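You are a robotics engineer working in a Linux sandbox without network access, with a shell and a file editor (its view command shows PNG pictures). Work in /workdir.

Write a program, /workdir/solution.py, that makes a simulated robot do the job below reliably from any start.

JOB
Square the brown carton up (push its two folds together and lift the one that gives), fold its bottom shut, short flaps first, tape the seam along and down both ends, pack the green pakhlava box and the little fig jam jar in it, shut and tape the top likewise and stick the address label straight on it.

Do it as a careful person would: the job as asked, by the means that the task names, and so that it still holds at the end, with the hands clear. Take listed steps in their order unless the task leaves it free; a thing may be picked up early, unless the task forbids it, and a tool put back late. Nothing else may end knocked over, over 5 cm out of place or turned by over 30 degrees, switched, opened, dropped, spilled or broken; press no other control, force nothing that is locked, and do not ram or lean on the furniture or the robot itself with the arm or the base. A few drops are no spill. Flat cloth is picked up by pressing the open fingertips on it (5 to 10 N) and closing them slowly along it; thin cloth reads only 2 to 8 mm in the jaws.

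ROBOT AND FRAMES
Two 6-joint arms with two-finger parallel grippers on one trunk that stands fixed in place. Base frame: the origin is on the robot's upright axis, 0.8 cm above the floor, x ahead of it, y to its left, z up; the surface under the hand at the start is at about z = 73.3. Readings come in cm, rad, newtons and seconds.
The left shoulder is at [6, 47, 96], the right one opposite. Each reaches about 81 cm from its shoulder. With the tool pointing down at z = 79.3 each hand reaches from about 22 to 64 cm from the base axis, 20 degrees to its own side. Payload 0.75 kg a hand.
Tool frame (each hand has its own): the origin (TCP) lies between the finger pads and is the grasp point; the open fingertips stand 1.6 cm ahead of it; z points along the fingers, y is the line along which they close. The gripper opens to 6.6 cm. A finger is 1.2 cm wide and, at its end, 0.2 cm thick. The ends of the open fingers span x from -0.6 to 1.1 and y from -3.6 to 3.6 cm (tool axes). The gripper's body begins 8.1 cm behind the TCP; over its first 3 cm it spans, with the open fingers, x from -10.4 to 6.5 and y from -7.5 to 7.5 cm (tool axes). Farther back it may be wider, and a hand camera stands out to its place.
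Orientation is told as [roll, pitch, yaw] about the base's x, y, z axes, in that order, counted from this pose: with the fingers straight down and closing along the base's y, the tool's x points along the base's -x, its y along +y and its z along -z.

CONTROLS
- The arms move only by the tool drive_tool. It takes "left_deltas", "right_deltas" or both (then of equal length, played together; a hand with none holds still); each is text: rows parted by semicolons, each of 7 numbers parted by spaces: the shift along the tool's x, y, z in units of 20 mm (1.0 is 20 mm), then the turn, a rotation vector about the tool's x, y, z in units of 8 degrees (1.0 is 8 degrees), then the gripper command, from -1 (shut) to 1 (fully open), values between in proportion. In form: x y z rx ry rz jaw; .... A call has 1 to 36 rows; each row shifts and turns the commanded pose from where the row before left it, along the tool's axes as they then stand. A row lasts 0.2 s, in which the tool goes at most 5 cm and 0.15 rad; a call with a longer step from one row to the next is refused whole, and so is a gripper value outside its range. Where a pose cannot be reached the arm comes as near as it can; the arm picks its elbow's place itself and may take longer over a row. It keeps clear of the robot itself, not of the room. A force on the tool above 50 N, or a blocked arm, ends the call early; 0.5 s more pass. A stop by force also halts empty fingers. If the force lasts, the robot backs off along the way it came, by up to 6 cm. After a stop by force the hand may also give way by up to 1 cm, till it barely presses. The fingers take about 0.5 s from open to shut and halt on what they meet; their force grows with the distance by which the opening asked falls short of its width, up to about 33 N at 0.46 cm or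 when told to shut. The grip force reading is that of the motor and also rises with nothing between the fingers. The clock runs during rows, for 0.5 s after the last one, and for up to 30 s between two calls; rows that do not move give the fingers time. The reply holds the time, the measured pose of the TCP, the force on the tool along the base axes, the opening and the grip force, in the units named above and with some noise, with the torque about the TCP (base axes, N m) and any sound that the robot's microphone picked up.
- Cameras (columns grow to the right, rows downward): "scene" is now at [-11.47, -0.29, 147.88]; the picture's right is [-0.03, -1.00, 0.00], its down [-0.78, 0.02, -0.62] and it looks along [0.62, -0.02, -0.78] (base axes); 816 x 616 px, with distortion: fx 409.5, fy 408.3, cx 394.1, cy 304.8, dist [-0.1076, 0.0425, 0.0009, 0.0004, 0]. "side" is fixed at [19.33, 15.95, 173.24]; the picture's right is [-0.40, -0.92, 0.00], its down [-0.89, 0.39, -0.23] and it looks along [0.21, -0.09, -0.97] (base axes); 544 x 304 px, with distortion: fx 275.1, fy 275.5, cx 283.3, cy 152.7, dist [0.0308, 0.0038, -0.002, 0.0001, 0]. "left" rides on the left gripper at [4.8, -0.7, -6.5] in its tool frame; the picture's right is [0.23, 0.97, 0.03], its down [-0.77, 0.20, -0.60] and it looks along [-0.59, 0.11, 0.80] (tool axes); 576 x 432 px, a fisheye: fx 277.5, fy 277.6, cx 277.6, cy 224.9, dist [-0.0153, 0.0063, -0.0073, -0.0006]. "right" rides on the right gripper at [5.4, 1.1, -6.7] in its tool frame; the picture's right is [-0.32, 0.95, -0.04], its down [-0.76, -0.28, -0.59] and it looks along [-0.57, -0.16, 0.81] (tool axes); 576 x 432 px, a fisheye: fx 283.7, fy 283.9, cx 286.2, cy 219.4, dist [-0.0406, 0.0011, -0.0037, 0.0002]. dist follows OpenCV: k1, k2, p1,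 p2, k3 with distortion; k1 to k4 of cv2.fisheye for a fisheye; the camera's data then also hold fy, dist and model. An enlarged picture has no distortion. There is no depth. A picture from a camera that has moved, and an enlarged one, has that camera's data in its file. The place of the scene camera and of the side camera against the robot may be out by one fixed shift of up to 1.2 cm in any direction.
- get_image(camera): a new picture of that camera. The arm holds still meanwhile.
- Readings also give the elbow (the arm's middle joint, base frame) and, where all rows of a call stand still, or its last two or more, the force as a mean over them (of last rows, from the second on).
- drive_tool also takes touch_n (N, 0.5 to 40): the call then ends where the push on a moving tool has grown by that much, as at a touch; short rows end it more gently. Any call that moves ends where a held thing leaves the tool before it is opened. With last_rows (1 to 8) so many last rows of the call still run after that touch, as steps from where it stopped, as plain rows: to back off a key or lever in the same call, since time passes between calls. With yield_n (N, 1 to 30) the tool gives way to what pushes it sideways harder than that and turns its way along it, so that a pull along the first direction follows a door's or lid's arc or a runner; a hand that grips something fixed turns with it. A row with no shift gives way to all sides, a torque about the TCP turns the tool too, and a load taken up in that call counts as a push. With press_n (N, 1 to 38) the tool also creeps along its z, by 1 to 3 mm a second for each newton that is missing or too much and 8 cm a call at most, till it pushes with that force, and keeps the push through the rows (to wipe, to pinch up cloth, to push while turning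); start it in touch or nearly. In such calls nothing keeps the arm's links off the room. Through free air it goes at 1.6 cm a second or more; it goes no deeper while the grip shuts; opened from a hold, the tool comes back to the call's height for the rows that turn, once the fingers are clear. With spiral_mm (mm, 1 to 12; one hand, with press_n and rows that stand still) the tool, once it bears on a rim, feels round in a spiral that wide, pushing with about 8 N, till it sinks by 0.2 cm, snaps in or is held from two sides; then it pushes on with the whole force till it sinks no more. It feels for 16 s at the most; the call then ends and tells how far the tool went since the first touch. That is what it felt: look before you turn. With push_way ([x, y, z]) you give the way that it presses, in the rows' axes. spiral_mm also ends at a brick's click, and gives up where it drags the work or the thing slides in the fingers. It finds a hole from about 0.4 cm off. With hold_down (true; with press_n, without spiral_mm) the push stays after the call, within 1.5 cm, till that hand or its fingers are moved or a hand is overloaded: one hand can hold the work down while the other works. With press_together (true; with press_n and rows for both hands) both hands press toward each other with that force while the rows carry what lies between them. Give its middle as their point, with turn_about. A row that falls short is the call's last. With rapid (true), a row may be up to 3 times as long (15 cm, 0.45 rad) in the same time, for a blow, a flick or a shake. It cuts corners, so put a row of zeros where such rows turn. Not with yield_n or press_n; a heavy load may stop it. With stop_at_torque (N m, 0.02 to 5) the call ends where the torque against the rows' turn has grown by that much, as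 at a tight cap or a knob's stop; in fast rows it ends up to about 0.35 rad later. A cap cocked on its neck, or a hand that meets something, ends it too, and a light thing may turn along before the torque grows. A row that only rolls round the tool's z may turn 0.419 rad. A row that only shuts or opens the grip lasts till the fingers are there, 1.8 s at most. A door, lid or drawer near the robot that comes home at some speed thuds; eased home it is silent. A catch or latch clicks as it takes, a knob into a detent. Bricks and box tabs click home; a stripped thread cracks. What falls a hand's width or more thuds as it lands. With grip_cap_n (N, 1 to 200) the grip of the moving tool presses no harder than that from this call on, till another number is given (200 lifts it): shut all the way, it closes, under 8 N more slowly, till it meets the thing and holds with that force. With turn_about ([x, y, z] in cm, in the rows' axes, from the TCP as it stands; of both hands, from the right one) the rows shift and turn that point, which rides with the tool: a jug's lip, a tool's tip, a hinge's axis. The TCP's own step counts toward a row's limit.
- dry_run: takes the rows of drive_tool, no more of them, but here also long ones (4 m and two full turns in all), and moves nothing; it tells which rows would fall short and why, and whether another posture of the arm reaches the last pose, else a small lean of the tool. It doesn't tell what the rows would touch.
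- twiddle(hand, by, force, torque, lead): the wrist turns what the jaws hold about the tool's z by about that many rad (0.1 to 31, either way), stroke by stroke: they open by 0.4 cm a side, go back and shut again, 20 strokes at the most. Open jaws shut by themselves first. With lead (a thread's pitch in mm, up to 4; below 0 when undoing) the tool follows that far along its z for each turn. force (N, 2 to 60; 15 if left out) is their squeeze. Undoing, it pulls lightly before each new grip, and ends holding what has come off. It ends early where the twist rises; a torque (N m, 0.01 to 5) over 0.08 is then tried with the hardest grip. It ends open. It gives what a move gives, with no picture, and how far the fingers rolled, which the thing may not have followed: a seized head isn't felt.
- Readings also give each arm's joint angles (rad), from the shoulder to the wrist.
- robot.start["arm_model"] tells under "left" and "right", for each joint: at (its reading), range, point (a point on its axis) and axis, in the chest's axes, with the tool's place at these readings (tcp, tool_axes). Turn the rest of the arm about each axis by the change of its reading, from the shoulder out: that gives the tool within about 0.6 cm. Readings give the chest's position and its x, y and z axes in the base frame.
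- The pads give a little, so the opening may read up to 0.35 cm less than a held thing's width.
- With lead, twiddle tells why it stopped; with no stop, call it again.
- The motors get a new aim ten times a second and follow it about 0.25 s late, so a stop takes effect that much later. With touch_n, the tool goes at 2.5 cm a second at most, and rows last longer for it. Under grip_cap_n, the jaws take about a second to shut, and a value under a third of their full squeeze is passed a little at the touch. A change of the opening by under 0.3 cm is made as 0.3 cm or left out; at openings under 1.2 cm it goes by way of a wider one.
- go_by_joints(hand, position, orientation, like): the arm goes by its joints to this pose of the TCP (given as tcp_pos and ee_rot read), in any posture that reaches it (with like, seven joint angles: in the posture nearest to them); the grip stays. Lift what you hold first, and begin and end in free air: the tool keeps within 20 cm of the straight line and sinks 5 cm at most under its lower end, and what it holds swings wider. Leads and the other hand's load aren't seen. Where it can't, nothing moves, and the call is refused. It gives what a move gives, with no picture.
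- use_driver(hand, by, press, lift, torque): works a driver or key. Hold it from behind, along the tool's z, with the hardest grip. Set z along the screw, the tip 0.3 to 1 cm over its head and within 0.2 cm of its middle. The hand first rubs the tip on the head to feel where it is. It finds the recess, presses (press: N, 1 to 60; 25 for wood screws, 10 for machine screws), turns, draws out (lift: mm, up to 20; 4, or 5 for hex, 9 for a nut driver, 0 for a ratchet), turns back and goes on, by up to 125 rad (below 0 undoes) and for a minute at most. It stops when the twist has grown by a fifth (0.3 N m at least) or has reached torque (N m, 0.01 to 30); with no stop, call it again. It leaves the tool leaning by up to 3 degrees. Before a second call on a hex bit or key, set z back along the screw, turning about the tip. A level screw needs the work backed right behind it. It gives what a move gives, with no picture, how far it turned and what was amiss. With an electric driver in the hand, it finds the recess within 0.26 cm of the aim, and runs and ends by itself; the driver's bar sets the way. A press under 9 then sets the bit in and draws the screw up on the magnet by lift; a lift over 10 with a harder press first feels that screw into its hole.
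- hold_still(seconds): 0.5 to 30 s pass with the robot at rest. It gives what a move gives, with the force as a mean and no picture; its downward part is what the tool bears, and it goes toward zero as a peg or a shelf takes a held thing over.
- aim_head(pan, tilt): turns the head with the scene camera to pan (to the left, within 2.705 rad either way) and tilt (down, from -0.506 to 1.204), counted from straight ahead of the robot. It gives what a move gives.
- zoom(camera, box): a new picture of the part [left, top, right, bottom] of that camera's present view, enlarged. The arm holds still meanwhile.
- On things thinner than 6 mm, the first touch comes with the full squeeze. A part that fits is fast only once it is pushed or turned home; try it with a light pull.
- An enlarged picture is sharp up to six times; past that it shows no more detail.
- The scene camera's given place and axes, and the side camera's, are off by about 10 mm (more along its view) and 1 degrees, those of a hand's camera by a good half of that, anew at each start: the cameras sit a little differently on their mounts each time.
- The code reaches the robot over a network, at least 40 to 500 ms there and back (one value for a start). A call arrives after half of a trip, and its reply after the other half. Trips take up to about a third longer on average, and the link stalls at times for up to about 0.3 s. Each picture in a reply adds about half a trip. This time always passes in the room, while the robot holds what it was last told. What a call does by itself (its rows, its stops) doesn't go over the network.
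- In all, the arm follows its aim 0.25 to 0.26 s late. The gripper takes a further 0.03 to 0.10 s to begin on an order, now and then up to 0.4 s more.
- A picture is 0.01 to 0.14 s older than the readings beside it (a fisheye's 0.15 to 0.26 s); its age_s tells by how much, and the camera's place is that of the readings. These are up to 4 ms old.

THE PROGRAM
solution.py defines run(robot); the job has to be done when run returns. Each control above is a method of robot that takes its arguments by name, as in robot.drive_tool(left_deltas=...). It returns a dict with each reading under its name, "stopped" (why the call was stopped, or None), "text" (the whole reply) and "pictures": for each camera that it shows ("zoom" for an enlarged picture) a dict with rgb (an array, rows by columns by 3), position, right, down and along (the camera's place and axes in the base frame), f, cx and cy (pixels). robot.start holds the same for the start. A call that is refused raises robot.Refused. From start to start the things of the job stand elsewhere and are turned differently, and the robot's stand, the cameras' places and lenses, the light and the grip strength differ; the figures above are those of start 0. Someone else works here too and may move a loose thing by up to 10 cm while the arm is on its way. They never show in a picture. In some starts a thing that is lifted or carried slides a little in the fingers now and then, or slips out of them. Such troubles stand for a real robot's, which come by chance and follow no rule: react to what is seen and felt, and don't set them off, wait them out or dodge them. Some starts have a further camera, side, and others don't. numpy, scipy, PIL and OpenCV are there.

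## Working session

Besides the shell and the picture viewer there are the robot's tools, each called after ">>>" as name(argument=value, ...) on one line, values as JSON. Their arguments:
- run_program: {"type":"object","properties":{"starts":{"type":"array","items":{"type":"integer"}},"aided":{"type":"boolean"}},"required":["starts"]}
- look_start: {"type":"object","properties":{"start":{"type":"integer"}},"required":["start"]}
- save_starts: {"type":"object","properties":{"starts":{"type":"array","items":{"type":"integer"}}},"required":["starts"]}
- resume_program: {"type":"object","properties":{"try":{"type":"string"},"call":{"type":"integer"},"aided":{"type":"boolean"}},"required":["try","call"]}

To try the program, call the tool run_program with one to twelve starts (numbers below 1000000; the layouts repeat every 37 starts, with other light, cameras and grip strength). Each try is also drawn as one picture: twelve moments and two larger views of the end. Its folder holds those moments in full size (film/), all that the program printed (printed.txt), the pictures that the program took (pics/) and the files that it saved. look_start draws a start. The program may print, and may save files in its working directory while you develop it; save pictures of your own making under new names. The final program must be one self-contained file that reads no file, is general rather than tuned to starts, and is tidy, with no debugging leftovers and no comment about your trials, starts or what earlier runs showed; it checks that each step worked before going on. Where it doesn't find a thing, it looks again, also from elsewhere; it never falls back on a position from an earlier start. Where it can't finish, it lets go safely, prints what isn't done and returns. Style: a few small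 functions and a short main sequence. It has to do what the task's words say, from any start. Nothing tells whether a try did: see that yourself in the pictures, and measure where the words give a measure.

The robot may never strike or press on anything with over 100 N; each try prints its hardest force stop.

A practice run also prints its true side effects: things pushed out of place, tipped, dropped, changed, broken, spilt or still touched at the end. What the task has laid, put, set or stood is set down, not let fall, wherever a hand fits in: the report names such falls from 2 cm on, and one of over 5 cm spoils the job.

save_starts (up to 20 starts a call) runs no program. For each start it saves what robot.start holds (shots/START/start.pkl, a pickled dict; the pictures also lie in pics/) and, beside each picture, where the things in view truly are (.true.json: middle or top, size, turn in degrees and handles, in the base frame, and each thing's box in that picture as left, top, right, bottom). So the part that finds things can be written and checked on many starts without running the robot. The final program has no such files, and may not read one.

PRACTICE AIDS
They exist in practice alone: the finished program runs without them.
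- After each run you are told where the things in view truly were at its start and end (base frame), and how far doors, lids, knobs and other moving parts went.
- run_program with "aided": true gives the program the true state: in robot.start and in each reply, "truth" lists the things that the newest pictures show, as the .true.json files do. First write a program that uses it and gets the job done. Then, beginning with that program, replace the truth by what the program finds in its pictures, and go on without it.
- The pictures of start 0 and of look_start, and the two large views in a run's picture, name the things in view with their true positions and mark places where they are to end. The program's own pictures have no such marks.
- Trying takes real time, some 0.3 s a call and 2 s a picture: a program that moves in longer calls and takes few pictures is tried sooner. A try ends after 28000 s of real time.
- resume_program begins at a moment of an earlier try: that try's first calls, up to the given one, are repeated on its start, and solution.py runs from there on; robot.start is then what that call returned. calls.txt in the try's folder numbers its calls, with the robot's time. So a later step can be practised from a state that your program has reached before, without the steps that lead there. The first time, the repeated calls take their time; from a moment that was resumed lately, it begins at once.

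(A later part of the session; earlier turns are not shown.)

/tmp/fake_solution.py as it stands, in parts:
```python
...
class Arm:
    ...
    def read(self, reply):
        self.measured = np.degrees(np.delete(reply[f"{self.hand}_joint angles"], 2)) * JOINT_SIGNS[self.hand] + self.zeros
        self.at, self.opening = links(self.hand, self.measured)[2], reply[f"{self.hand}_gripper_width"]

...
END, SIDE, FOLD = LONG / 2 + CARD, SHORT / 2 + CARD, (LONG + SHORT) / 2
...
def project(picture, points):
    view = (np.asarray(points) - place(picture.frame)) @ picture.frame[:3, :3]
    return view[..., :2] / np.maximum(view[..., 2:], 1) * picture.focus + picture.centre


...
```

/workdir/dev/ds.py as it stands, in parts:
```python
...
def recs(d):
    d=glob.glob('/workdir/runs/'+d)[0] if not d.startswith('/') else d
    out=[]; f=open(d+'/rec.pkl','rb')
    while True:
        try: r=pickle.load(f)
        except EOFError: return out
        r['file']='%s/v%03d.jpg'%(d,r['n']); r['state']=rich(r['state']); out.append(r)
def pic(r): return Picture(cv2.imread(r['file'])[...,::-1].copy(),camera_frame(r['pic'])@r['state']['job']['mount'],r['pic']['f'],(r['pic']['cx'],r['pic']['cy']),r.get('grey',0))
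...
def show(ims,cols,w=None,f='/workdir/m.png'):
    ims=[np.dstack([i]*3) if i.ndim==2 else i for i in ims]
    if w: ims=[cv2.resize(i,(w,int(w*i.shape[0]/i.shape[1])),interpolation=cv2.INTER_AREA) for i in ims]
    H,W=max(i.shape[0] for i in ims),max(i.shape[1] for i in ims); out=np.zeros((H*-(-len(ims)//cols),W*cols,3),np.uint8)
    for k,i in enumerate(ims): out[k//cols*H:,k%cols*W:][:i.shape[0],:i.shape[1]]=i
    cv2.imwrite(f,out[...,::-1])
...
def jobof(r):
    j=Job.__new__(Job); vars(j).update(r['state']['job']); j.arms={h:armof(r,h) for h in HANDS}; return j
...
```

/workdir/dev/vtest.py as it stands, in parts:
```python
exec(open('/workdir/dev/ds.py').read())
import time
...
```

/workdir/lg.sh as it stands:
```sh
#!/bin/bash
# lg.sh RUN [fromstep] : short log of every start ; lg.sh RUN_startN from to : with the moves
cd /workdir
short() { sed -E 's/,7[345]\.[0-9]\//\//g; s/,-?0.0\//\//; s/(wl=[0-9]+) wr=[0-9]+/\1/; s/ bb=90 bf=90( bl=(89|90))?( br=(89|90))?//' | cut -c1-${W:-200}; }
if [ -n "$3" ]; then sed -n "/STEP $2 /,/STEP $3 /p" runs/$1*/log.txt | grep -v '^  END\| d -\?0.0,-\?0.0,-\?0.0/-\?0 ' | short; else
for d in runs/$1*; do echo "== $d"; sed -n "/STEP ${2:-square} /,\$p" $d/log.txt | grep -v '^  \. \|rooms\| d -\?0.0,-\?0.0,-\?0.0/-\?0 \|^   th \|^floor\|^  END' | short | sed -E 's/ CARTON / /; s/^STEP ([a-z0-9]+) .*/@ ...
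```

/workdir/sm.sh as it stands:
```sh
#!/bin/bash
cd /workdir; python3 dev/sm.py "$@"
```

>>> run_program(starts=[12,13,15,17,19], aided=true)

```text
start 12: the program ran to its end; ended at 979 s after 358 calls; force stops 0; side effects: none; picture: runs/077_start12/film.png
truly, at the start (base frame, cm): brown carton middle [42.4, 1.2, 74.7], turned -101.0 degrees; green pakhlava box middle [36.1, 36.3, 76.1], turned 7.0 degrees; brown carton inside top [38.0, 2.1, 82.3], turned -101.0 degrees; little fig jam jar middle [35.5, 25.6, 77.1], turned -91.0 degrees; address label middle [51.5, 33.2, 82.0], turned -89.0 degrees; label feeder middle [54.1, 33.2, 78.2], turned -89.0 degrees; brown carton front bottom flap middle [33.7, 2.9, 74.7], turned to 0.0 degrees (shut 90.0, open 0.0); brown carton left bottom flap middle [34.7, 6.3, 75.3], turned to 0.0 degrees (shut 90.0, open 0.0); brown carton back bottom flap middle [30.8, -11.8, 75.6], turned to 0.0 degrees (shut 90.0, open 0.0); brown carton left wall middle [43.1, 4.7, 75.3], turned to 2.0 degrees (shut 90.0, open 0.0); brown carton back wall middle [39.5, -13.5, 75.6], turned to 178.0 degrees (shut 90.0, open 0.0); brown carton left top flap middle [51.4, 3.0, 75.3], turned to 0.0 degrees (shut 90.0, open 0.0); brown carton front top flap middle [51.1, -0.5, 74.7], turned to 0.0 degrees (shut 90.0, open 0.0); brown carton back top flap middle [48.2, -15.2, 75.6], turned to 0.0 degrees (shut 90.0, open 0.0)
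truly, at the end (base frame, cm): brown carton middle [46.4, -7.3, 79.7], turned -56.0 degrees; green pakhlava box middle [38.2, -8.2, 76.8], turned -56.0 degrees; brown carton inside top [40.1, -11.6, 75.3], turned -56.0 degrees; little fig jam jar middle [44.4, -17.1, 77.8], turned -117.0 degrees; address label middle [43.1, -9.8, 85.1], turned -141.0 degrees; brown carton right top flap middle [44.2, -17.7, 84.4], turned to 90.0 degrees (shut 90.0, open 0.0); red tape gun middle [46.4, -35.2, 77.4], turned -4.0 degrees; label feeder middle [54.1, 33.2, 78.2], turned -89.0 degrees; brown carton right wall middle [46.4, -20.8, 79.7], turned to 90.0 degrees (shut 90.0, open 0.0); brown carton back top flap middle [36.9, -13.8, 84.8], turned to 90.2 degrees (shut 90.0, open 0.0); brown carton back wall middle [33.7, -15.9, 79.7], turned to 90.0 degrees (shut 90.0, open 0.0); brown carton front top flap middle [43.3, -9.4, 84.8], turned to 90.3 degrees (shut 90.0, open 0.0); brown carton left top flap middle [35.9, -5.5, 84.4], turned to 90.0 degrees (shut 90.0, open 0.0); brown carton back bottom flap middle [36.9, -13.8, 74.7], turned to 90.0 degrees (shut 90.0, open 0.0); brown carton front bottom flap middle [43.3, -9.4, 74.7], turned to 90.0 degrees (shut 90.0, open 0.0); brown carton left wall middle [33.8, -2.3, 79.7], turned to 90.0 degrees (shut 90.0, open 0.0)
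truly, parts that move: brown carton front bottom flap turns from 90 (shut) to 0 (open) degrees: 0 at the start, -0.8 to 90.3 on the way, 90 at the end; brown carton left bottom flap turns from 90 (shut) to 0 (open) degrees: 0 at the start, 0 to 113.6 on the way, 89.7 at the end; brown carton back bottom flap turns from 90 (shut) to 0 (open) degrees: 0 at the start, -1 to 90.3 on the way, 90 at the end; brown carton left wall turns from 90 (shut) to 0 (open) degrees: 2 at the start, 2 to 135 on the way, 90 at the end; brown carton back wall turns from 90 (shut) to 0 (open) degrees: 178 at the start, 45 to 178 on the way, 90 at the end; brown carton left top flap turns from 90 (shut) to 0 (open) degrees: 0 at the start, 0 to 117.6 on the way, 90 at the end; brown carton front top flap turns from 90 (shut) to 0 (open) degrees: 0 at the start, -43 to 90.3 on the way, 90.3 at the end; brown carton back top flap turns from 90 (shut) to 0 (open) degrees: 0 at the start, -32.5 to 90.3 on the way, 90.2 at the end

start 13: the program ran to its end; ended at 1042 s after 414 calls; force stops 0; side effects: none; picture: runs/077_start13/film.png
truly, at the start (base frame, cm): brown carton middle [47.1, -12.5, 74.9], turned -80.0 degrees; green pakhlava box middle [45.2, 28.7, 76.5], turned -8.0 degrees; brown carton inside top [42.7, -13.3, 82.6], turned -80.0 degrees; little fig jam jar middle [46.3, 12.4, 77.3], turned -118.0 degrees; address label middle [58.4, 23.8, 82.2], turned -89.0 degrees; brown carton left bottom flap middle [38.1, -10.6, 75.6], turned to 0.0 degrees (shut 90.0, open 0.0); brown carton front bottom flap middle [38.4, -14.1, 74.9], turned to 0.0 degrees (shut 90.0, open 0.0); brown carton left wall middle [46.5, -9.1, 75.6], turned to 2.0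 degrees (shut 90.0, open 0.0); brown carton back bottom flap middle [41.0, -28.9, 75.8], turned to 0.0 degrees (shut 90.0, open 0.0); brown carton left top flap middle [54.9, -7.6, 75.6], turned to 0.0 degrees (shut 90.0, open 0.0); brown carton back wall middle [49.8, -27.3, 75.8], turned to 178.0 degrees (shut 90.0, open 0.0); brown carton front top flap middle [55.9, -11.0, 74.9], turned to 0.0 degrees (shut 90.0, open 0.0); brown carton back top flap middle [58.5, -25.7, 75.8], turned to 0.0 degrees (shut 90.0, open 0.0); label feeder middle [61.0, 23.8, 78.5], turned -89.0 degrees
truly, at the end (base frame, cm): brown carton middle [47.8, -7.2, 80.0], turned -54.0 degrees; green pakhlava box middle [39.8, -8.5, 77.2], turned -54.0 degrees; brown carton inside top [41.6, -11.7, 75.5], turned -54.0 degrees; little fig jam jar middle [45.7, -16.6, 78.0], turned -68.0 degrees; address label middle [44.6, -10.2, 85.2], turned -141.0 degrees; brown carton right top flap middle [45.9, -17.7, 84.6], turned to 90.0 degrees (shut 90.0, open 0.0); brown carton back top flap middle [38.5, -14.0, 85.0], turned to 90.2 degrees (shut 90.0, open 0.0); brown carton right wall middle [48.2, -20.8, 80.0], turned to 89.6 degrees (shut 90.0, open 0.0); brown carton back wall middle [35.4, -16.3, 80.0], turned to 90.4 degrees (shut 90.0, open 0.0); label feeder middle [60.9, 23.8, 78.5], turned -89.0 degrees; brown carton front top flap middle [44.7, -9.4, 85.0], turned to 90.3 degrees (shut 90.0, open 0.0); red tape gun middle [55.9, -51.5, 77.6], turned -14.0 degrees; brown carton left top flap middle [37.3, -5.8, 84.6], turned to 90.0 degrees (shut 90.0, open 0.0); brown carton back bottom flap middle [38.5, -14.0, 74.9], turned to 90.0 degrees (shut 90.0, open 0.0); brown carton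 front bottom flap middle [44.7, -9.4, 74.9], turned to 90.0 degrees (shut 90.0, open 0.0); brown carton left wall middle [35.0, -2.7, 80.0], turned to 89.5 degrees (shut 90.0, open 0.0)
truly, parts that move: brown carton left bottom flap turns from 90 (shut) to 0 (open) degrees: 0 at the start, 0 to 115.1 on the way, 89.7 at the end; brown carton front bottom flap turns from 90 (shut) to 0 (open) degrees: 0 at the start, -0.4 to 90.3 on the way, 90 at the end; brown carton left wall turns from 90 (shut) to 0 (open) degrees: 2 at the start, 2 to 135 on the way, 89.5 at the end; brown carton back bottom flap turns from 90 (shut) to 0 (open) degrees: 0 at the start, -0.6 to 90.3 on the way, 90 at the end; brown carton left top flap turns from 90 (shut) to 0 (open) degrees: 0 at the start, 0 to 116.6 on the way, 90 at the end; brown carton back wall turns from 90 (shut) to 0 (open) degrees: 178 at the start, 45 to 178 on the way, 90.4 at the end; brown carton front top flap turns from 90 (shut) to 0 (open) degrees: 0 at the start, -42.3 to 90.3 on the way, 90.3 at the end; brown carton back top flap turns from 90 (shut) to 0 (open) degrees: 0 at the start, -32.4 to 90.3 on the way, 90.2 at the end

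start 15: the program ran to its end; ended at 369 s after 124 calls; force stops 0; side effects: none; picture: runs/077_start15/film.png
truly, at the start (base frame, cm): brown carton middle [44.9, -9.4, 73.5], turned -78.0 degrees; green pakhlava box middle [34.9, 31.1, 75.1], turned 1.0 degrees; brown carton inside top [40.5, -10.4, 81.2], turned -78.0 degrees; little fig jam jar middle [40.9, 22.6, 75.8], turned -119.0 degrees; address label middle [51.7, 26.5, 80.9], turned -94.0 degrees; brown carton left bottom flap middle [35.8, -7.8, 74.2], turned to 0.0 degrees (shut 90.0, open 0.0); brown carton front bottom flap middle [36.2, -11.3, 73.5], turned to 0.0 degrees (shut 90.0, open 0.0); brown carton left wall middle [44.1, -6.0, 74.2], turned to 2.0 degrees (shut 90.0, open 0.0); brown carton back bottom flap middle [39.4, -26.0, 74.5], turned to 0.0 degrees (shut 90.0, open 0.0); brown carton left top flap middle [52.4, -4.2, 74.2], turned to 0.0 degrees (shut 90.0, open 0.0); brown carton back wall middle [48.1, -24.1, 74.5], turned to 178.0 degrees (shut 90.0, open 0.0); brown carton front top flap middle [53.5, -7.5, 73.5], turned to 0.0 degrees (shut 90.0, open 0.0); label feeder middle [54.3, 26.3, 77.1], turned -94.0 degrees; brown carton back top flap middle [56.7, -22.2, 74.5], turned to 0.0 degrees (shut 90.0, open 0.0); red tape gun middle [53.0, -43.8, 76.3], turned 47.0 degrees
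truly, at the end (base frame, cm): brown carton middle [84.6, -23.2, 84.7], turned 26.0 degrees; green pakhlava box middle [34.9, 31.1, 75.1], turned 1.0 degrees; little fig jam jar middle [40.9, 22.6, 75.8], turned -119.0 degrees; address label middle [51.7, 26.5, 80.9], turned -94.0 degrees; label feeder middle [54.3, 26.3, 77.1], turned -94.0 degrees; brown carton back top flap middle [66.9, -22.1, 84.7], turned to 0.1 degrees (shut 90.0, open 0.0); red tape gun middle [52.7, -57.6, 76.3], turned 48.0 degrees; brown carton back wall middle [70.8, -30.1, 84.7], turned to 86.0 degrees (shut 90.0, open 0.0); brown carton right top flap middle [74.6, -18.7, 95.8], turned to 0.8 degrees (shut 90.0, open 0.0); brown carton back bottom flap middle [74.8, -38.0, 84.7], turned to 0.1 degrees (shut 90.0, open 0.0); brown carton right wall middle [78.4, -26.3, 95.9], turned to 94.0 degrees (shut 90.0, open 0.0); brown carton right bottom flap middle [82.2, -33.9, 95.8], turned to 0.4 degrees (shut 90.0, open 0.0)
truly, parts that move: brown carton left bottom flap turns from 90 (shut) to 0 (open) degrees: 0 at the start, 0 to 1 on the way, 1 at the end; brown carton front bottom flap turns from 90 (shut) to 0 (open) degrees: 0 at the start, 0 to 1 on the way, 1 at the end; brown carton left wall turns from 90 (shut) to 0 (open) degrees: 2 at the start, 2 to 135 on the way, 94 at the end; brown carton back bottom flap turns from 90 (shut) to 0 (open) degrees: 0 at the start, 0 to 0.1 on the way, 0.1 at the end; brown carton left top flap turns from 90 (shut) to 0 (open) degrees: 0 at the start, 0 to 0.3 on the way, 0.3 at the end; brown carton back wall turns from 90 (shut) to 0 (open) degrees: 178 at the start, 45 to 178 on the way, 86 at the end; brown carton front top flap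 turns from 90 (shut) to 0 (open) degrees: 0 at the start, 0 to 1.3 on the way, 1.3 at the end; brown carton back top flap turns from 90 (shut) to 0 (open) degrees: 0 at the start, 0 to 0.1 on the way, 0.1 at the end

start 17: the program ran to its end; ended at 1222 s after 445 calls; force stops 0; side effects: none; picture: runs/077_start17/film.png
truly, at the start (base frame, cm): brown carton middle [39.0, -4.5, 74.1], turned -88.0 degrees; green pakhlava box middle [32.2, 34.6, 75.5], turned -3.0 degrees; brown carton inside top [34.5, -4.6, 81.7], turned -88.0 degrees; little fig jam jar middle [34.0, 21.6, 76.3], turned -75.0 degrees; address label middle [49.1, 27.2, 81.4], turned -91.0 degrees; brown carton left bottom flap middle [30.4, -1.3, 74.7], turned to 0.0 degrees (shut 90.0, open 0.0); brown carton front bottom flap middle [30.1, -4.8, 74.1], turned to 0.0 degrees (shut 90.0, open 0.0); brown carton left wall middle [38.9, -1.0, 74.7], turned to 2.0 degrees (shut 90.0, open 0.0); label feeder middle [51.7, 27.2, 77.6], turned -91.0 degrees; brown carton back bottom flap middle [30.7, -19.8, 75.0], turned to 0.0 degrees (shut 90.0, open 0.0); brown carton left top flap middle [47.4, -0.6, 74.7], turned to 0.0 degrees (shut 90.0, open 0.0); brown carton back wall middle [39.6, -19.5, 75.0], turned to 178.0 degrees (shut 90.0, open 0.0); brown carton front top flap middle [47.9, -4.1, 74.1], turned to 0.0 degrees (shut 90.0, open 0.0); brown carton back top flap middle [48.4, -19.1, 75.0], turned to 0.0 degrees (shut 90.0, open 0.0)
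truly, at the end (base frame, cm): brown carton middle [46.7, -6.6, 79.1], turned -58.0 degrees; green pakhlava box middle [38.7, -8.0, 76.2], turned -58.0 degrees; brown carton inside top [40.2, -10.7, 74.7], turned -58.0 degrees; little fig jam jar middle [44.1, -16.5, 77.0], turned -88.0 degrees; address label middle [49.1, 27.2, 81.4], turned -91.0 degrees; red tape gun middle [44.9, -40.9, 76.8], turned -36.0 degrees; label feeder middle [51.7, 27.2, 77.6], turned -91.0 degrees; brown carton right top flap middle [44.1, -16.9, 83.8], turned to 90.0 degrees (shut 90.0, open 0.0); brown carton right wall middle [46.2, -20.2, 79.1], turned to 89.8 degrees (shut 90.0, open 0.0); brown carton back top flap middle [37.0, -12.7, 84.2], turned to 90.3 degrees (shut 90.0, open 0.0); brown carton back wall middle [33.7, -14.8, 79.1], turned to 90.2 degrees (shut 90.0, open 0.0); brown carton front top flap middle [43.5, -8.6, 84.2], turned to 90.3 degrees (shut 90.0, open 0.0); brown carton left top flap middle [36.3, -4.4, 83.8], turned to 90.0 degrees (shut 90.0, open 0.0); brown carton back bottom flap middle [37.0, -12.7, 74.1], turned to 90.0 degrees (shut 90.0, open 0.0); brown carton left wall middle [34.3, -1.2, 79.1], turned to 89.8 degrees (shut 90.0, open 0.0)
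truly, parts that move: brown carton left bottom flap turns from 90 (shut) to 0 (open) degrees: 0 at the start, 0 to 112.5 on the way, 89.7 at the end; brown carton front bottom flap turns from 90 (shut) to 0 (open) degrees: 0 at the start, -0.5 to 90.3 on the way, 90 at the end; brown carton left wall turns from 90 (shut) to 0 (open) degrees: 2 at the start, 2 to 135 on the way, 89.8 at the end; brown carton back bottom flap turns from 90 (shut) to 0 (open) degrees: 0 at the start, -0.6 to 90.3 on the way, 90 at the end; brown carton left top flap turns from 90 (shut) to 0 (open) degrees: 0 at the start, 0 to 115.1 on the way, 90 at the end; brown carton back wall turns from 90 (shut) to 0 (open) degrees: 178 at the start, 45 to 178 on the way, 90.2 at the end; brown carton front top flap turns from 90 (shut) to 0 (open) degrees: 0 at the start, -35.7 to 90.3 on the way, 90.3 at the end; brown carton back top flap turns from 90 (shut) to 0 (open) degrees: 0 at the start, -34.3 to 90.3 on the way, 90.3 at the end

start 19: the program ran to its end; ended at 537 s after 217 calls; force stops 0; side effects: none; picture: runs/077_start19/film.png
truly, at the start (base frame, cm): brown carton middle [35.8, -1.9, 73.4], turned -77.0 degrees; green pakhlava box middle [32.8, 35.6, 74.9], turned -9.0 degrees; brown carton inside top [31.4, -2.9, 81.1], turned -77.0 degrees; little fig jam jar middle [37.6, 24.9, 75.8], turned -67.0 degrees; address label middle [49.4, 33.5, 80.7], turned -84.0 degrees; brown carton left bottom flap middle [26.7, -0.4, 74.1], turned to 0.0 degrees (shut 90.0, open 0.0); brown carton front bottom flap middle [27.1, -3.9, 73.4], turned to 0.0 degrees (shut 90.0, open 0.0); brown carton left wall middle [35.0, 1.5, 74.1], turned to 2.0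 degrees (shut 90.0, open 0.0); brown carton left top flap middle [43.3, 3.5, 74.1], turned to 0.0 degrees (shut 90.0, open 0.0); brown carton back bottom flap middle [30.5, -18.5, 74.3], turned to 0.0 degrees (shut 90.0, open 0.0); brown carton front top flap middle [44.4, 0.1, 73.4], turned to 0.0 degrees (shut 90.0, open 0.0); brown carton back wall middle [39.2, -16.5, 74.3], turned to 178.0 degrees (shut 90.0, open 0.0); label feeder middle [51.9, 33.7, 77.0], turned -84.0 degrees; brown carton back top flap middle [47.8, -14.5, 74.3], turned to 0.0 degrees (shut 90.0, open 0.0)
truly, at the end (base frame, cm): brown carton middle [35.4, -15.2, 85.9], turned -53.0 degrees; green pakhlava box middle [32.8, 35.6, 74.9], turned -9.0 degrees; brown carton inside top [41.5, -10.6, 90.3], turned -53.0 degrees; little fig jam jar middle [37.6, 24.9, 75.8], turned -67.0 degrees; address label middle [49.4, 33.5, 80.7], turned -84.0 degrees; brown carton right bottom flap middle [46.0, -16.4, 90.6], turned to 90.0 degrees (shut 90.0, open 0.0); brown carton right wall middle [48.3, -19.4, 85.9], turned to 90.1 degrees (shut 90.0, open 0.0); brown carton front bottom flap middle [38.5, -12.9, 90.9], turned to 90.3 degrees (shut 90.0, open 0.0); label feeder middle [51.9, 33.7, 77.0], turned -84.0 degrees; brown carton back bottom flap middle [44.6, -8.2, 90.9], turned to 90.3 degrees (shut 90.0, open 0.0); red tape gun middle [39.5, -56.1, 76.1], turned -11.0 degrees; brown carton right top flap middle [48.3, -19.4, 77.4], turned to 0.0 degrees (shut 90.0, open 0.0); brown carton left bottom flap middle [37.1, -4.7, 90.6], turned to 90.0 degrees (shut 90.0, open 0.0); brown carton front top flap middle [35.4, -15.2, 77.0], turned to 0.2 degrees (shut 90.0, open 0.0); brown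 carton left wall middle [34.7, -1.7, 85.9], turned to 90.1 degrees (shut 90.0, open 0.0); brown carton back wall middle [47.6, -5.8, 85.9], turned to 89.9 degrees (shut 90.0, open 0.0)
truly, parts that move: brown carton left bottom flap turns from 90 (shut) to 0 (open) degrees: 0 at the start, 0 to 115.2 on the way, 90 at the end; brown carton front bottom flap turns from 90 (shut) to 0 (open) degrees: 0 at the start, -1.4 to 90.3 on the way, 90.3 at the end; brown carton left wall turns from 90 (shut) to 0 (open) degrees: 2 at the start, 2 to 135 on the way, 90.1 at the end; brown carton left top flap turns from 90 (shut) to 0 (open) degrees: 0 at the start, 0 to 0 on the way, -0 at the end; brown carton back bottom flap turns from 90 (shut) to 0 (open) degrees: 0 at the start, -0.6 to 90.3 on the way, 90.3 at the end; brown carton front top flap turns from 90 (shut) to 0 (open) degrees: 0 at the start, -0.3 to 1.5 on the way, 0.2 at the end; brown carton back wall turns from 90 (shut) to 0 (open) degrees: 178 at the start, 45 to 178 on the way, 89.9 at the end; brown carton back top flap turns from 90 (shut) to 0 (open) degrees: 0 at the start, -0.2 to 0.4 on the way, 0.4 at the end
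```

```bash
cd /workdir && ./sm.sh 077 t
```

```text
== 077_start12 work 40.0,-12.0/-56 pack 34.4,-3.7/-56 edge 23.5,-5.0/-0 table 74.35 | q b1.66 j1.54 l1.5 g1.02 c1.06 tape 0.23 err b0.3 j0.4 l0.6 g1.0 c5.4
   views t1@89 carton s 0.59; t3@198 carton s 0.66
   moved t2@188 carton -1.0,-4.6/-1
    LABEL -0.7,0.1,4.4 0.98; label: DONE 357 t=976
    btape -3.2,-1.8,0.8/73 [12.0,-4.1] RR[10.8,-1.0] RRRR[0.9,1.1] RRRR[-14.6,-2.1] R[-13.2,-2.3] [-13.3,-3.9] R[-13.3,-4.1] RS[-13.4,-3.9] [-1.9,7.5]
    ttape -3.1,-1.8,1.0/73 R[12.3,-4.0] R[11.3,-0.9] RRR[1.8,1.4] RRRR[-14.5,-2.1] R[-13.0,-2.0] R[-13.0,-3.5] [-12.9,-3.6] S[-12.8,-3.3] [-1.7,8.1]
== 077_start13 work 41.5,-12.0/-56 pack 35.9,-3.7/-56 edge 31.9,-5.0/1 table 75.18 | q b1.66 j1.46 l1.35 g1.05 c0.9 tape 0.21 err b1.2 j1.7 l1.2 g1.4 c5.4
   views t1@88 carton s 0.51; t3@237 carton s 0.68; jar@271 jar s 0.89; jar@273 jar s 0.75; jar@275 jar l 1.6; jar@277 jar s 0.68; jar@278 jar l 1.46
   moved t2@227 carton -1.3,-4.9/-4
    no tape at -11; btape: RETRY the tape does not run down both ends; back: RETRY a pose was out of reach; LABEL -0.6,0.3,1.4 0.98; label: DONE 413 t=1040
    btape -3.1,-1.8,1.7/71 R[12.5,-4.1] R[11.3,-1.1] RRRR[1.2,0.9] RRRR[-14.7,-2.3] [-13.5,-2.3] [-13.4,-4.1] [-13.3,-4.1] S[-13.1,-3.7] [-1.6,7.4]
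    btape -3.2,-1.8,1.7/73 R[12.9,-4.2] R[11.6,-1.0] RRRR[1.5,0.7] RRRR[-14.3,-2.7] R[-12.4,-2.6] [-12.3,-4.2] [-12.2,-4.4] S[-12.4,-4.3] [-1.3,7.1]
    ttape -3.1,-1.8,1.5/72 R[12.7,-4.2] R[11.7,-1.1] RRRR[1.5,1.0] RRRR[-14.1,-2.6] R[-12.4,-2.4] R[-12.3,-4.0] [-12.2,-4.2] S[-12.1,-3.9] [-1.2,7.5]
== 077_start15 work 40.0,-12.0/-56 pack 34.4,-3.7/-56 edge 26.4,-5.0/-0 table 73.38 | q b1.78 j1.81 l1.58 g1.16 c0.75 tape 9 err b0.4 j0.5 l0.6 g1.2 c14.1
   views t1@85 carton s 0.44; t1@87 carton s 0.28; t1@89 carton r 0.0; t1@92 carton s 0.49; t1@92 carton s 0.37; t1@93 carton s 0.48; t1@95 carton s 0.29; t1@97 carton r 0.0; t1@100 carton s 0.0; t1@101 carton s 0.05
   moved square@82 carton 5.6,1.3/2; t1@100 carton 22.1,40.9/-27; t1@103 carton 18.1,24.0/11
    t1: RETRY the brown carton is not to be seen; t1: RETRY the brown carton is not to be seen; bshort: RETRY the work is out of the left hand's reach; bshort: RETRY the work is out of the left hand's reach; bshort: RETRY the work is out of the left hand's reach; bshort: FAILED bshort Trouble(OutOfReach("the work is out of the left hand's reach")) [('attempt', 1418)]

== 077_start17 work 40.0,-12.0/-56 pack 34.4,-3.7/-56 edge 21.8,-5.0/1 table 74.04 | q b1.66 j1.44 l1.55 g0.92 c1.0 tape 0.19 err b0.7 j0.8 l1.1 g0.9 c4.8
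   views room@56 gun s 0.63; t1@93 carton s 0.55; btape@152 gun s 0.76; btape@180 gun s 0.81; t3@206 carton s 0.54; ttape@318 gun s 0.79; ttape@346 gun s 0.63; ttape@359 gun s 0.48; ttape@390 gun s 0.67; ttape@405 gun s 0.64; ttape@433 gun s 0.51
   moved t2@196 carton -1.0,-4.6/0
    no tape at 11; ttape: RETRY the tape does not run down both ends; no tape at 11; ttape: RETRY the tape does not run down both ends; no tape at 11; ttape: RETRY the tape does not run down both ends; ttape: FAILED ttape Trouble(Trouble('the tape does not run down both ends')) [('attempt', 1418)]
    btape -3.4,-1.8,1.1/73 R[12.1,-4.1] R[10.7,-0.8] RRRR[0.3,1.1] RRRR[-15.5,-2.3] [-13.6,-2.4] RR[-13.5,-4.2] [-13.6,-4.3] S[-13.5,-4.1] [-2.4,7.4]
    ttape -3.8,-1.8,1.0/74 R[12.3,-4.2] R[11.2,-1.2] RRR[0.9,1.1] RRRR[-14.9,-2.6] [-13.1,-2.4] R[-13.1,-3.9] R[-12.9,-4.1] S[-13.0,-3.9] [-1.9,7.5]
    ttape -3.6,-1.8,0.6/74 R[12.7,-4.3] R[11.6,-1.1] RRR[1.7,1.4] RRRR[-14.6,-2.3] [-12.9,-2.1] RR[-12.9,-3.9] [-12.7,-3.8] S[-12.6,-3.5] [-1.5,7.9]
    ttape -2.9,-1.8,1.0/72 R[12.8,-4.3] R[12.0,-1.0] RRRR[2.2,1.2] RRRR[-14.1,-2.5] R[-12.8,-2.5] R[-12.6,-4.0] [-12.6,-4.0] S[-12.3,-3.6] [-0.6,7.6]
== 077_start19 work 40.0,-12.0/-56 pack 34.4,-3.7/-56 edge 22.6,-5.0/2 table 73.23 | q b1.73 j1.88 l1.39 g1.1 c0.92 tape 0.27 err b1.3 j1.6 l2.1 g1.8 c1.5
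   views t1@91 carton s 0.58
    btape: RETRY a pose was out of reach; no tape at -11; btape: RETRY the tape does not run down both ends; btape: RETRY stopped in row 16 (right hand): the held thing left the tool; btape: FAILED btape Trouble(OutOfReach('a pose was out of reach')) [('attempt', 1418)]
    btape -3.3,-1.8,0.9/71 [12.1,-3.9] R[11.5,-0.8] R[7.8,0.9]
    btape -3.6,-1.8,1.1/71 R[12.5,-4.2] R[11.5,-1.1] RRRR[1.3,0.7] RRRR[-14.5,-2.6] [-12.4,-3.0] [-12.1,-4.5] [-12.2,-4.5] S[-11.2,-4.2] [-1.5,7.1]
```

```bash
cd /workdir && W=150 ./lg.sh 077_start15 square zzz | head -75
```

```text
STEP square 65 t=150
  66 SEE carton s q1.80 46.3,-16.7/-78 d -0.3,-0.0/0 v 2 err -0.1,-0.3/-0.7 
  67 SEE carton s q1.80 46.4,-16.6/-78 d -0.0,0.1/-0 v 0 err -0.0,-0.2/-0.8 
  . 68 travel:388 l e=0.0,-0.0,0.2 r0 F=-6,6,2 w0.0 r e=-0.1,0.2,0.0 r0 F=-9,0,0 w3.5
  . 70 square_up:1058 l e=-0.1,0.2,0.0 r1 F=-1,3,14 w0.0 r e=-0.3,0.1,0.1 r0 F=-10,-3,16 w3.4
  rooms best_drift 0 2.9,3.6,7.0,6.6
  . 71 square_up:1061 r e=0.0,-0.1,0.1 r0 F=11,0,-5 w3.5
  . 72 open_to:1048 l e=-0.1,0.0,-0.1 r0 F=3,2,3 w0.0 r e=-0.3,0.3,-0.0 r0 F=10,-6,-6 w3.6
    chord 36.76
  . 73 open_to:1048 l e=0.2,-0.0,-0.0 r1 F=-2,15,-1 w0.0 r e=-0.5,0.3,0.1 r1 F=10,-13,-5 w3.7
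    chord 36.67
  . 74 open_to:1048 l e=0.2,-0.0,-0.0 r1 F=-2,14,-1 w0.0 r e=-0.5,0.2,0.1 r1 F=12,-13,-6 w3.7
    chord 36.64
  . 75 open_to:1048 l e=0.2,-0.1,-0.0 r1 F=2,9,-3 w0.0 r e=-0.5,0.2,0.2 r1 F=2,-14,-1 w3.6
    chord 35.87
  . 76 open_to:1048 l e=-0.2,0.1,-0.5 r1 F=6,-5,-6 w3.0 r e=0.0,-0.1,0.0 r1 F=-5,-4,15 w3.4
    chord 26.99
  . 77 square_up:1075 l e=-0.1,-0.0,-0.1 r0 F=7,-6,-3 w3.0
  . 78 square_up:1076 r e=0.1,-0.4,0.2 r0 F=-10,-9,12 w3.5
  . 79 square_up:1077
  . 80 square_up:1078 r e=-0.1,0.2,0.1 r0 F=11,4,-4 w3.5
  . 81 rise:951 r e=-0.1,-0.0,-0.1 r0 F=0,1,-4 w3.5
  82 SEE carton s q0.75 47.2,-14.5/-76 d 5.6,1.3/2 v 95 err 0.9,1.5/1.4 dz2.2 tilt 12 wl=97
STEP t1 82 t=221
  rooms best_roll 0 3.9,3.0
  rooms best_roll 0 2.4,3.0
  . 84 travel:388 l e=-0.1,-0.1,0.1 r0 F=-6,5,4 w0.0 r e=0.1,0.1,0.1 r0 F=2,1,2 w0.0 heard: thud
  85 SEE carton s q0.44 101.9,-38.4/-92 d 36.6,47.1/-16 v 17 err 16.9,-15.4/62.3 dz11.1 tilt 86 wl=94
  . 86 travel:388 l e=0.0,-0.0,-0.0 r0 F=6,-4,-0 w0.0 r e=0.1,0.1,0.2 r1 F=6,2,2 w0.0
  87 SEE carton s q0.28 84.2,-28.0/-69 d 22.1,32.6/7 v 79 err -0.8,-5.0/85.4 dz11.1 tilt 86 wr=94
  . 88 travel:388 r e=-0.2,0.2,0.1 r0 F=-6,-5,-2 w6.6
  89 SEE carton r q0.00 137.4,-63.5/-121 d 69.7,75.3/-45 v 2 err 52.3,-40.5/33.3 dz11.1 tilt 86 wl=94
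RETRY the brown carton is not to be seen
  . 90 rise:951 l e=0.0,-0.1,0.1 r0 F=1,-0,-4 w0.0
  . 91 rise:951 r e=0.0,0.1,0.1 r0 F=-3,-3,-4 w6.6
  92 SEE carton s q0.49 111.4,-37.3/-113 d 37.8,56.6/-37 v 2 err 26.4,-14.3/41.3 dz11.1 tilt 86 
  92 SEE carton s q0.37 86.9,-34.4/-131 d 29.0,33.5/-55 v 110 err 1.8,-11.4/23.0 dz11.1 tilt 86 
  93 SEE carton s q0.48 111.6,-37.3/-113 d 37.9,56.7/-37 v 2 err 26.5,-14.3/41.4 dz11.1 tilt 86 
  . 94 travel:388 l e=-0.0,-0.0,-0.0 r0 F=-1,1,3 w0.0 r e=0.1,0.1,0.2 r0 F=6,2,3 w6.6
  95 SEE carton s q0.29 84.1,-28.0/-68 d 22.2,32.4/8 v 78 err -1.0,-5.1/85.9 dz11.1 tilt 86 wr=94
  . 96 travel:388 r e=-0.1,0.2,0.2 r0 F=-7,-7,-2 w6.6
  97 SEE carton r q0.00 136.8,-63.2/-121 d 69.2,74.8/-45 v 2 err 51.7,-40.2/33.3 dz11.1 tilt 86 wl=94
RETRY the brown carton is not to be seen
  . 98 rise:951 l e=0.0,-0.2,0.0 r0 F=1,-1,-4 w0.0
  . 99 rise:951 r e=0.0,0.1,0.1 r0 F=-5,-4,-4 w6.6
  100 SEE carton s q0.00 114.7,-38.5/-121 d 39.8,59.5/-45 v 24 err 29.6,-15.5/33.3 dz11.1 tilt 86 
  100 SEE carton s q0.80 92.3,-25.9/-102 d 22.1,40.9/-27 v 91 err 7.2,-2.9/51.6 dz11.1 tilt 86 
  101 SEE carton s q0.05 93.5,-26.9/-110 d 23.3,41.8/-35 v 90 err 5.1,3.0/43.7 dz-1.4 tilt -4 wr=94
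  . 102 travel:388 l e=-0.1,0.0,0.1 r0 F=1,-0,4 w0.0 r e=0.1,0.1,0.1 r0 F=6,0,3 w6.6
  103 SEE carton s q0.92 75.0,-26.2/-64 d 18.1,24.0/11 v 96 err -13.5,3.7/89.6 dz-1.4 tilt -4 wr=94
STEP bshort 103 t=311
  104 SEE carton s q0.94 74.8,-26.4/-65 d 0.0,-0.2/-1 v 97 err -13.7,3.5/88.6 dz-1.4 tilt -4 wr=94
  rooms best_roll 0 -12.0,3.0
  rooms best_roll 0 -21.4,3.0
  105 SEE carton s q0.97 75.8,-26.4/-69 d 0.5,0.9/-4 v 97 err -12.7,3.5/85.0 dz-1.4 tilt -4 wr=94
  . 106 travel:388 l e=0.0,-0.0,0.3 r0 F=-8,5,5 w0.0 r e=0.1,0.1,0.1 r1 F=3,1,1 w0.0
RETRY the work is out of the left hand's reach
  . 108 rise:951 l e=-0.0,0.0,-0.2 r0 F=10,-8,-5 w0.0
  . 109 rise:951 r e=0.0,0.0,0.1 r0 F=3,-0,-4 w0.0
  110 SEE carton s q1.01 75.7,-26.4/-71 d -0.1,-0.0/-2 v 97 err -12.7,3.5/83.3 dz-1.4 tilt -4 wl=94
  rooms best_roll 0 -13.5,3.0
  rooms best_roll 0 -21.3,3.0
  111 SEE carton s q0.88 75.3,-26.4/-66 d -0.1,-0.4/5 v 97 err -13.1,3.5/88.2 dz-1.4 tilt -4 wl=94
  . 112 travel:388 l e=0.0,0.0,0.2 r1 F=-8,5,6 w0.0 r e=0.0,0.2,0.0 r1 F=-17,3,2 w0.0
  113 SEE carton s q0.97 75.8,-26.5/-69 d 0.2,0.4/-3 v 97 err -12.6,3.4/85.0 dz-1.4 tilt -4 wl=94
RETRY the work is out of the left hand's reach
  . 114 rise:951 l e=-0.1,-0.0,-0.1 r0 F=10,-8,-6 w0.0
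  . 115 rise:951 r e=0.0,0.0,-0.1 r0 F=8,-2,-4 w0.0
  116 SEE carton s q1.01 75.8,-26.4/-71 d -0.1,-0.0/-2 v 97 err -12.7,3.5/83.5 dz-1.4 tilt -4 wl=94
  rooms best_roll 0 -13.6,3.0
  rooms best_roll 0 -21.4,3.0
  117 SEE carton s q0.98 75.8,-26.5/-69 d 0.1,0.1/1 v 97 err -12.6,3.4/84.6 dz-1.4 tilt -4 wl=94
  . 118 travel:388 l e=0.1,0.1,0.2 r0 F=-8,5,5 w0.0 r e=-0.0,0.3,0.1 r0 F=-17,3,1 w0.0
RETRY the work is out of the left hand's reach
  . 120 rise:951 l e=-0.1,-0.1,-0.3 r0 F=9,-7,-6 w0.0
```

```bash
cd /workdir && cat > /tmp/a.py <<'E'
exec(open('dev/ds.py').read())
def im(f,t,crop=None):
    i=cv2.imread('/workdir/runs/'+f)[...,::-1].copy()
    if crop: i=i[crop[1]:crop[3],crop[0]:crop[2]].copy()
    cv2.putText(i,t,(5,25),0,0.8,(255,255,0),2); return i
ims=[im('077_start15/v082.jpg','15 82'),im('077_start12/v080.jpg','12 80')]
show(ims,2,700,'/workdir/m2.png')
ims=[]
for r in recs('077_start17'):
    if r['kind']=='tape' and r['cam']=='right':
        P=pic(r); P=P._replace(frame=inv(jobof(r).rim)@r['frame']); i=P.rgb.copy()
        for z in (-1.5,-3):
            for y in (-4.8,0,4.8): cv2.circle(i,tuple(np.int32(project(P,(END,y,z)))),2,(0,255,255),-1)
        ims.append(i[120:500,200:576])
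show(ims,4,380)
E
python3 /tmp/a.py; grep 'TAPE 11' runs/077_start17/log.txt | tr '\n' ';'
```

```text
  TAPE 11 0.19 5,-8,-43 True;  TAPE 11 0.19 6,-7,-42 True;  TAPE 11 -0.24 -30,-35,-42 False;  TAPE 11 -0.27 -33,-38,-45 False;  TAPE 11 -0.29 -34,-38,-45 False;
```

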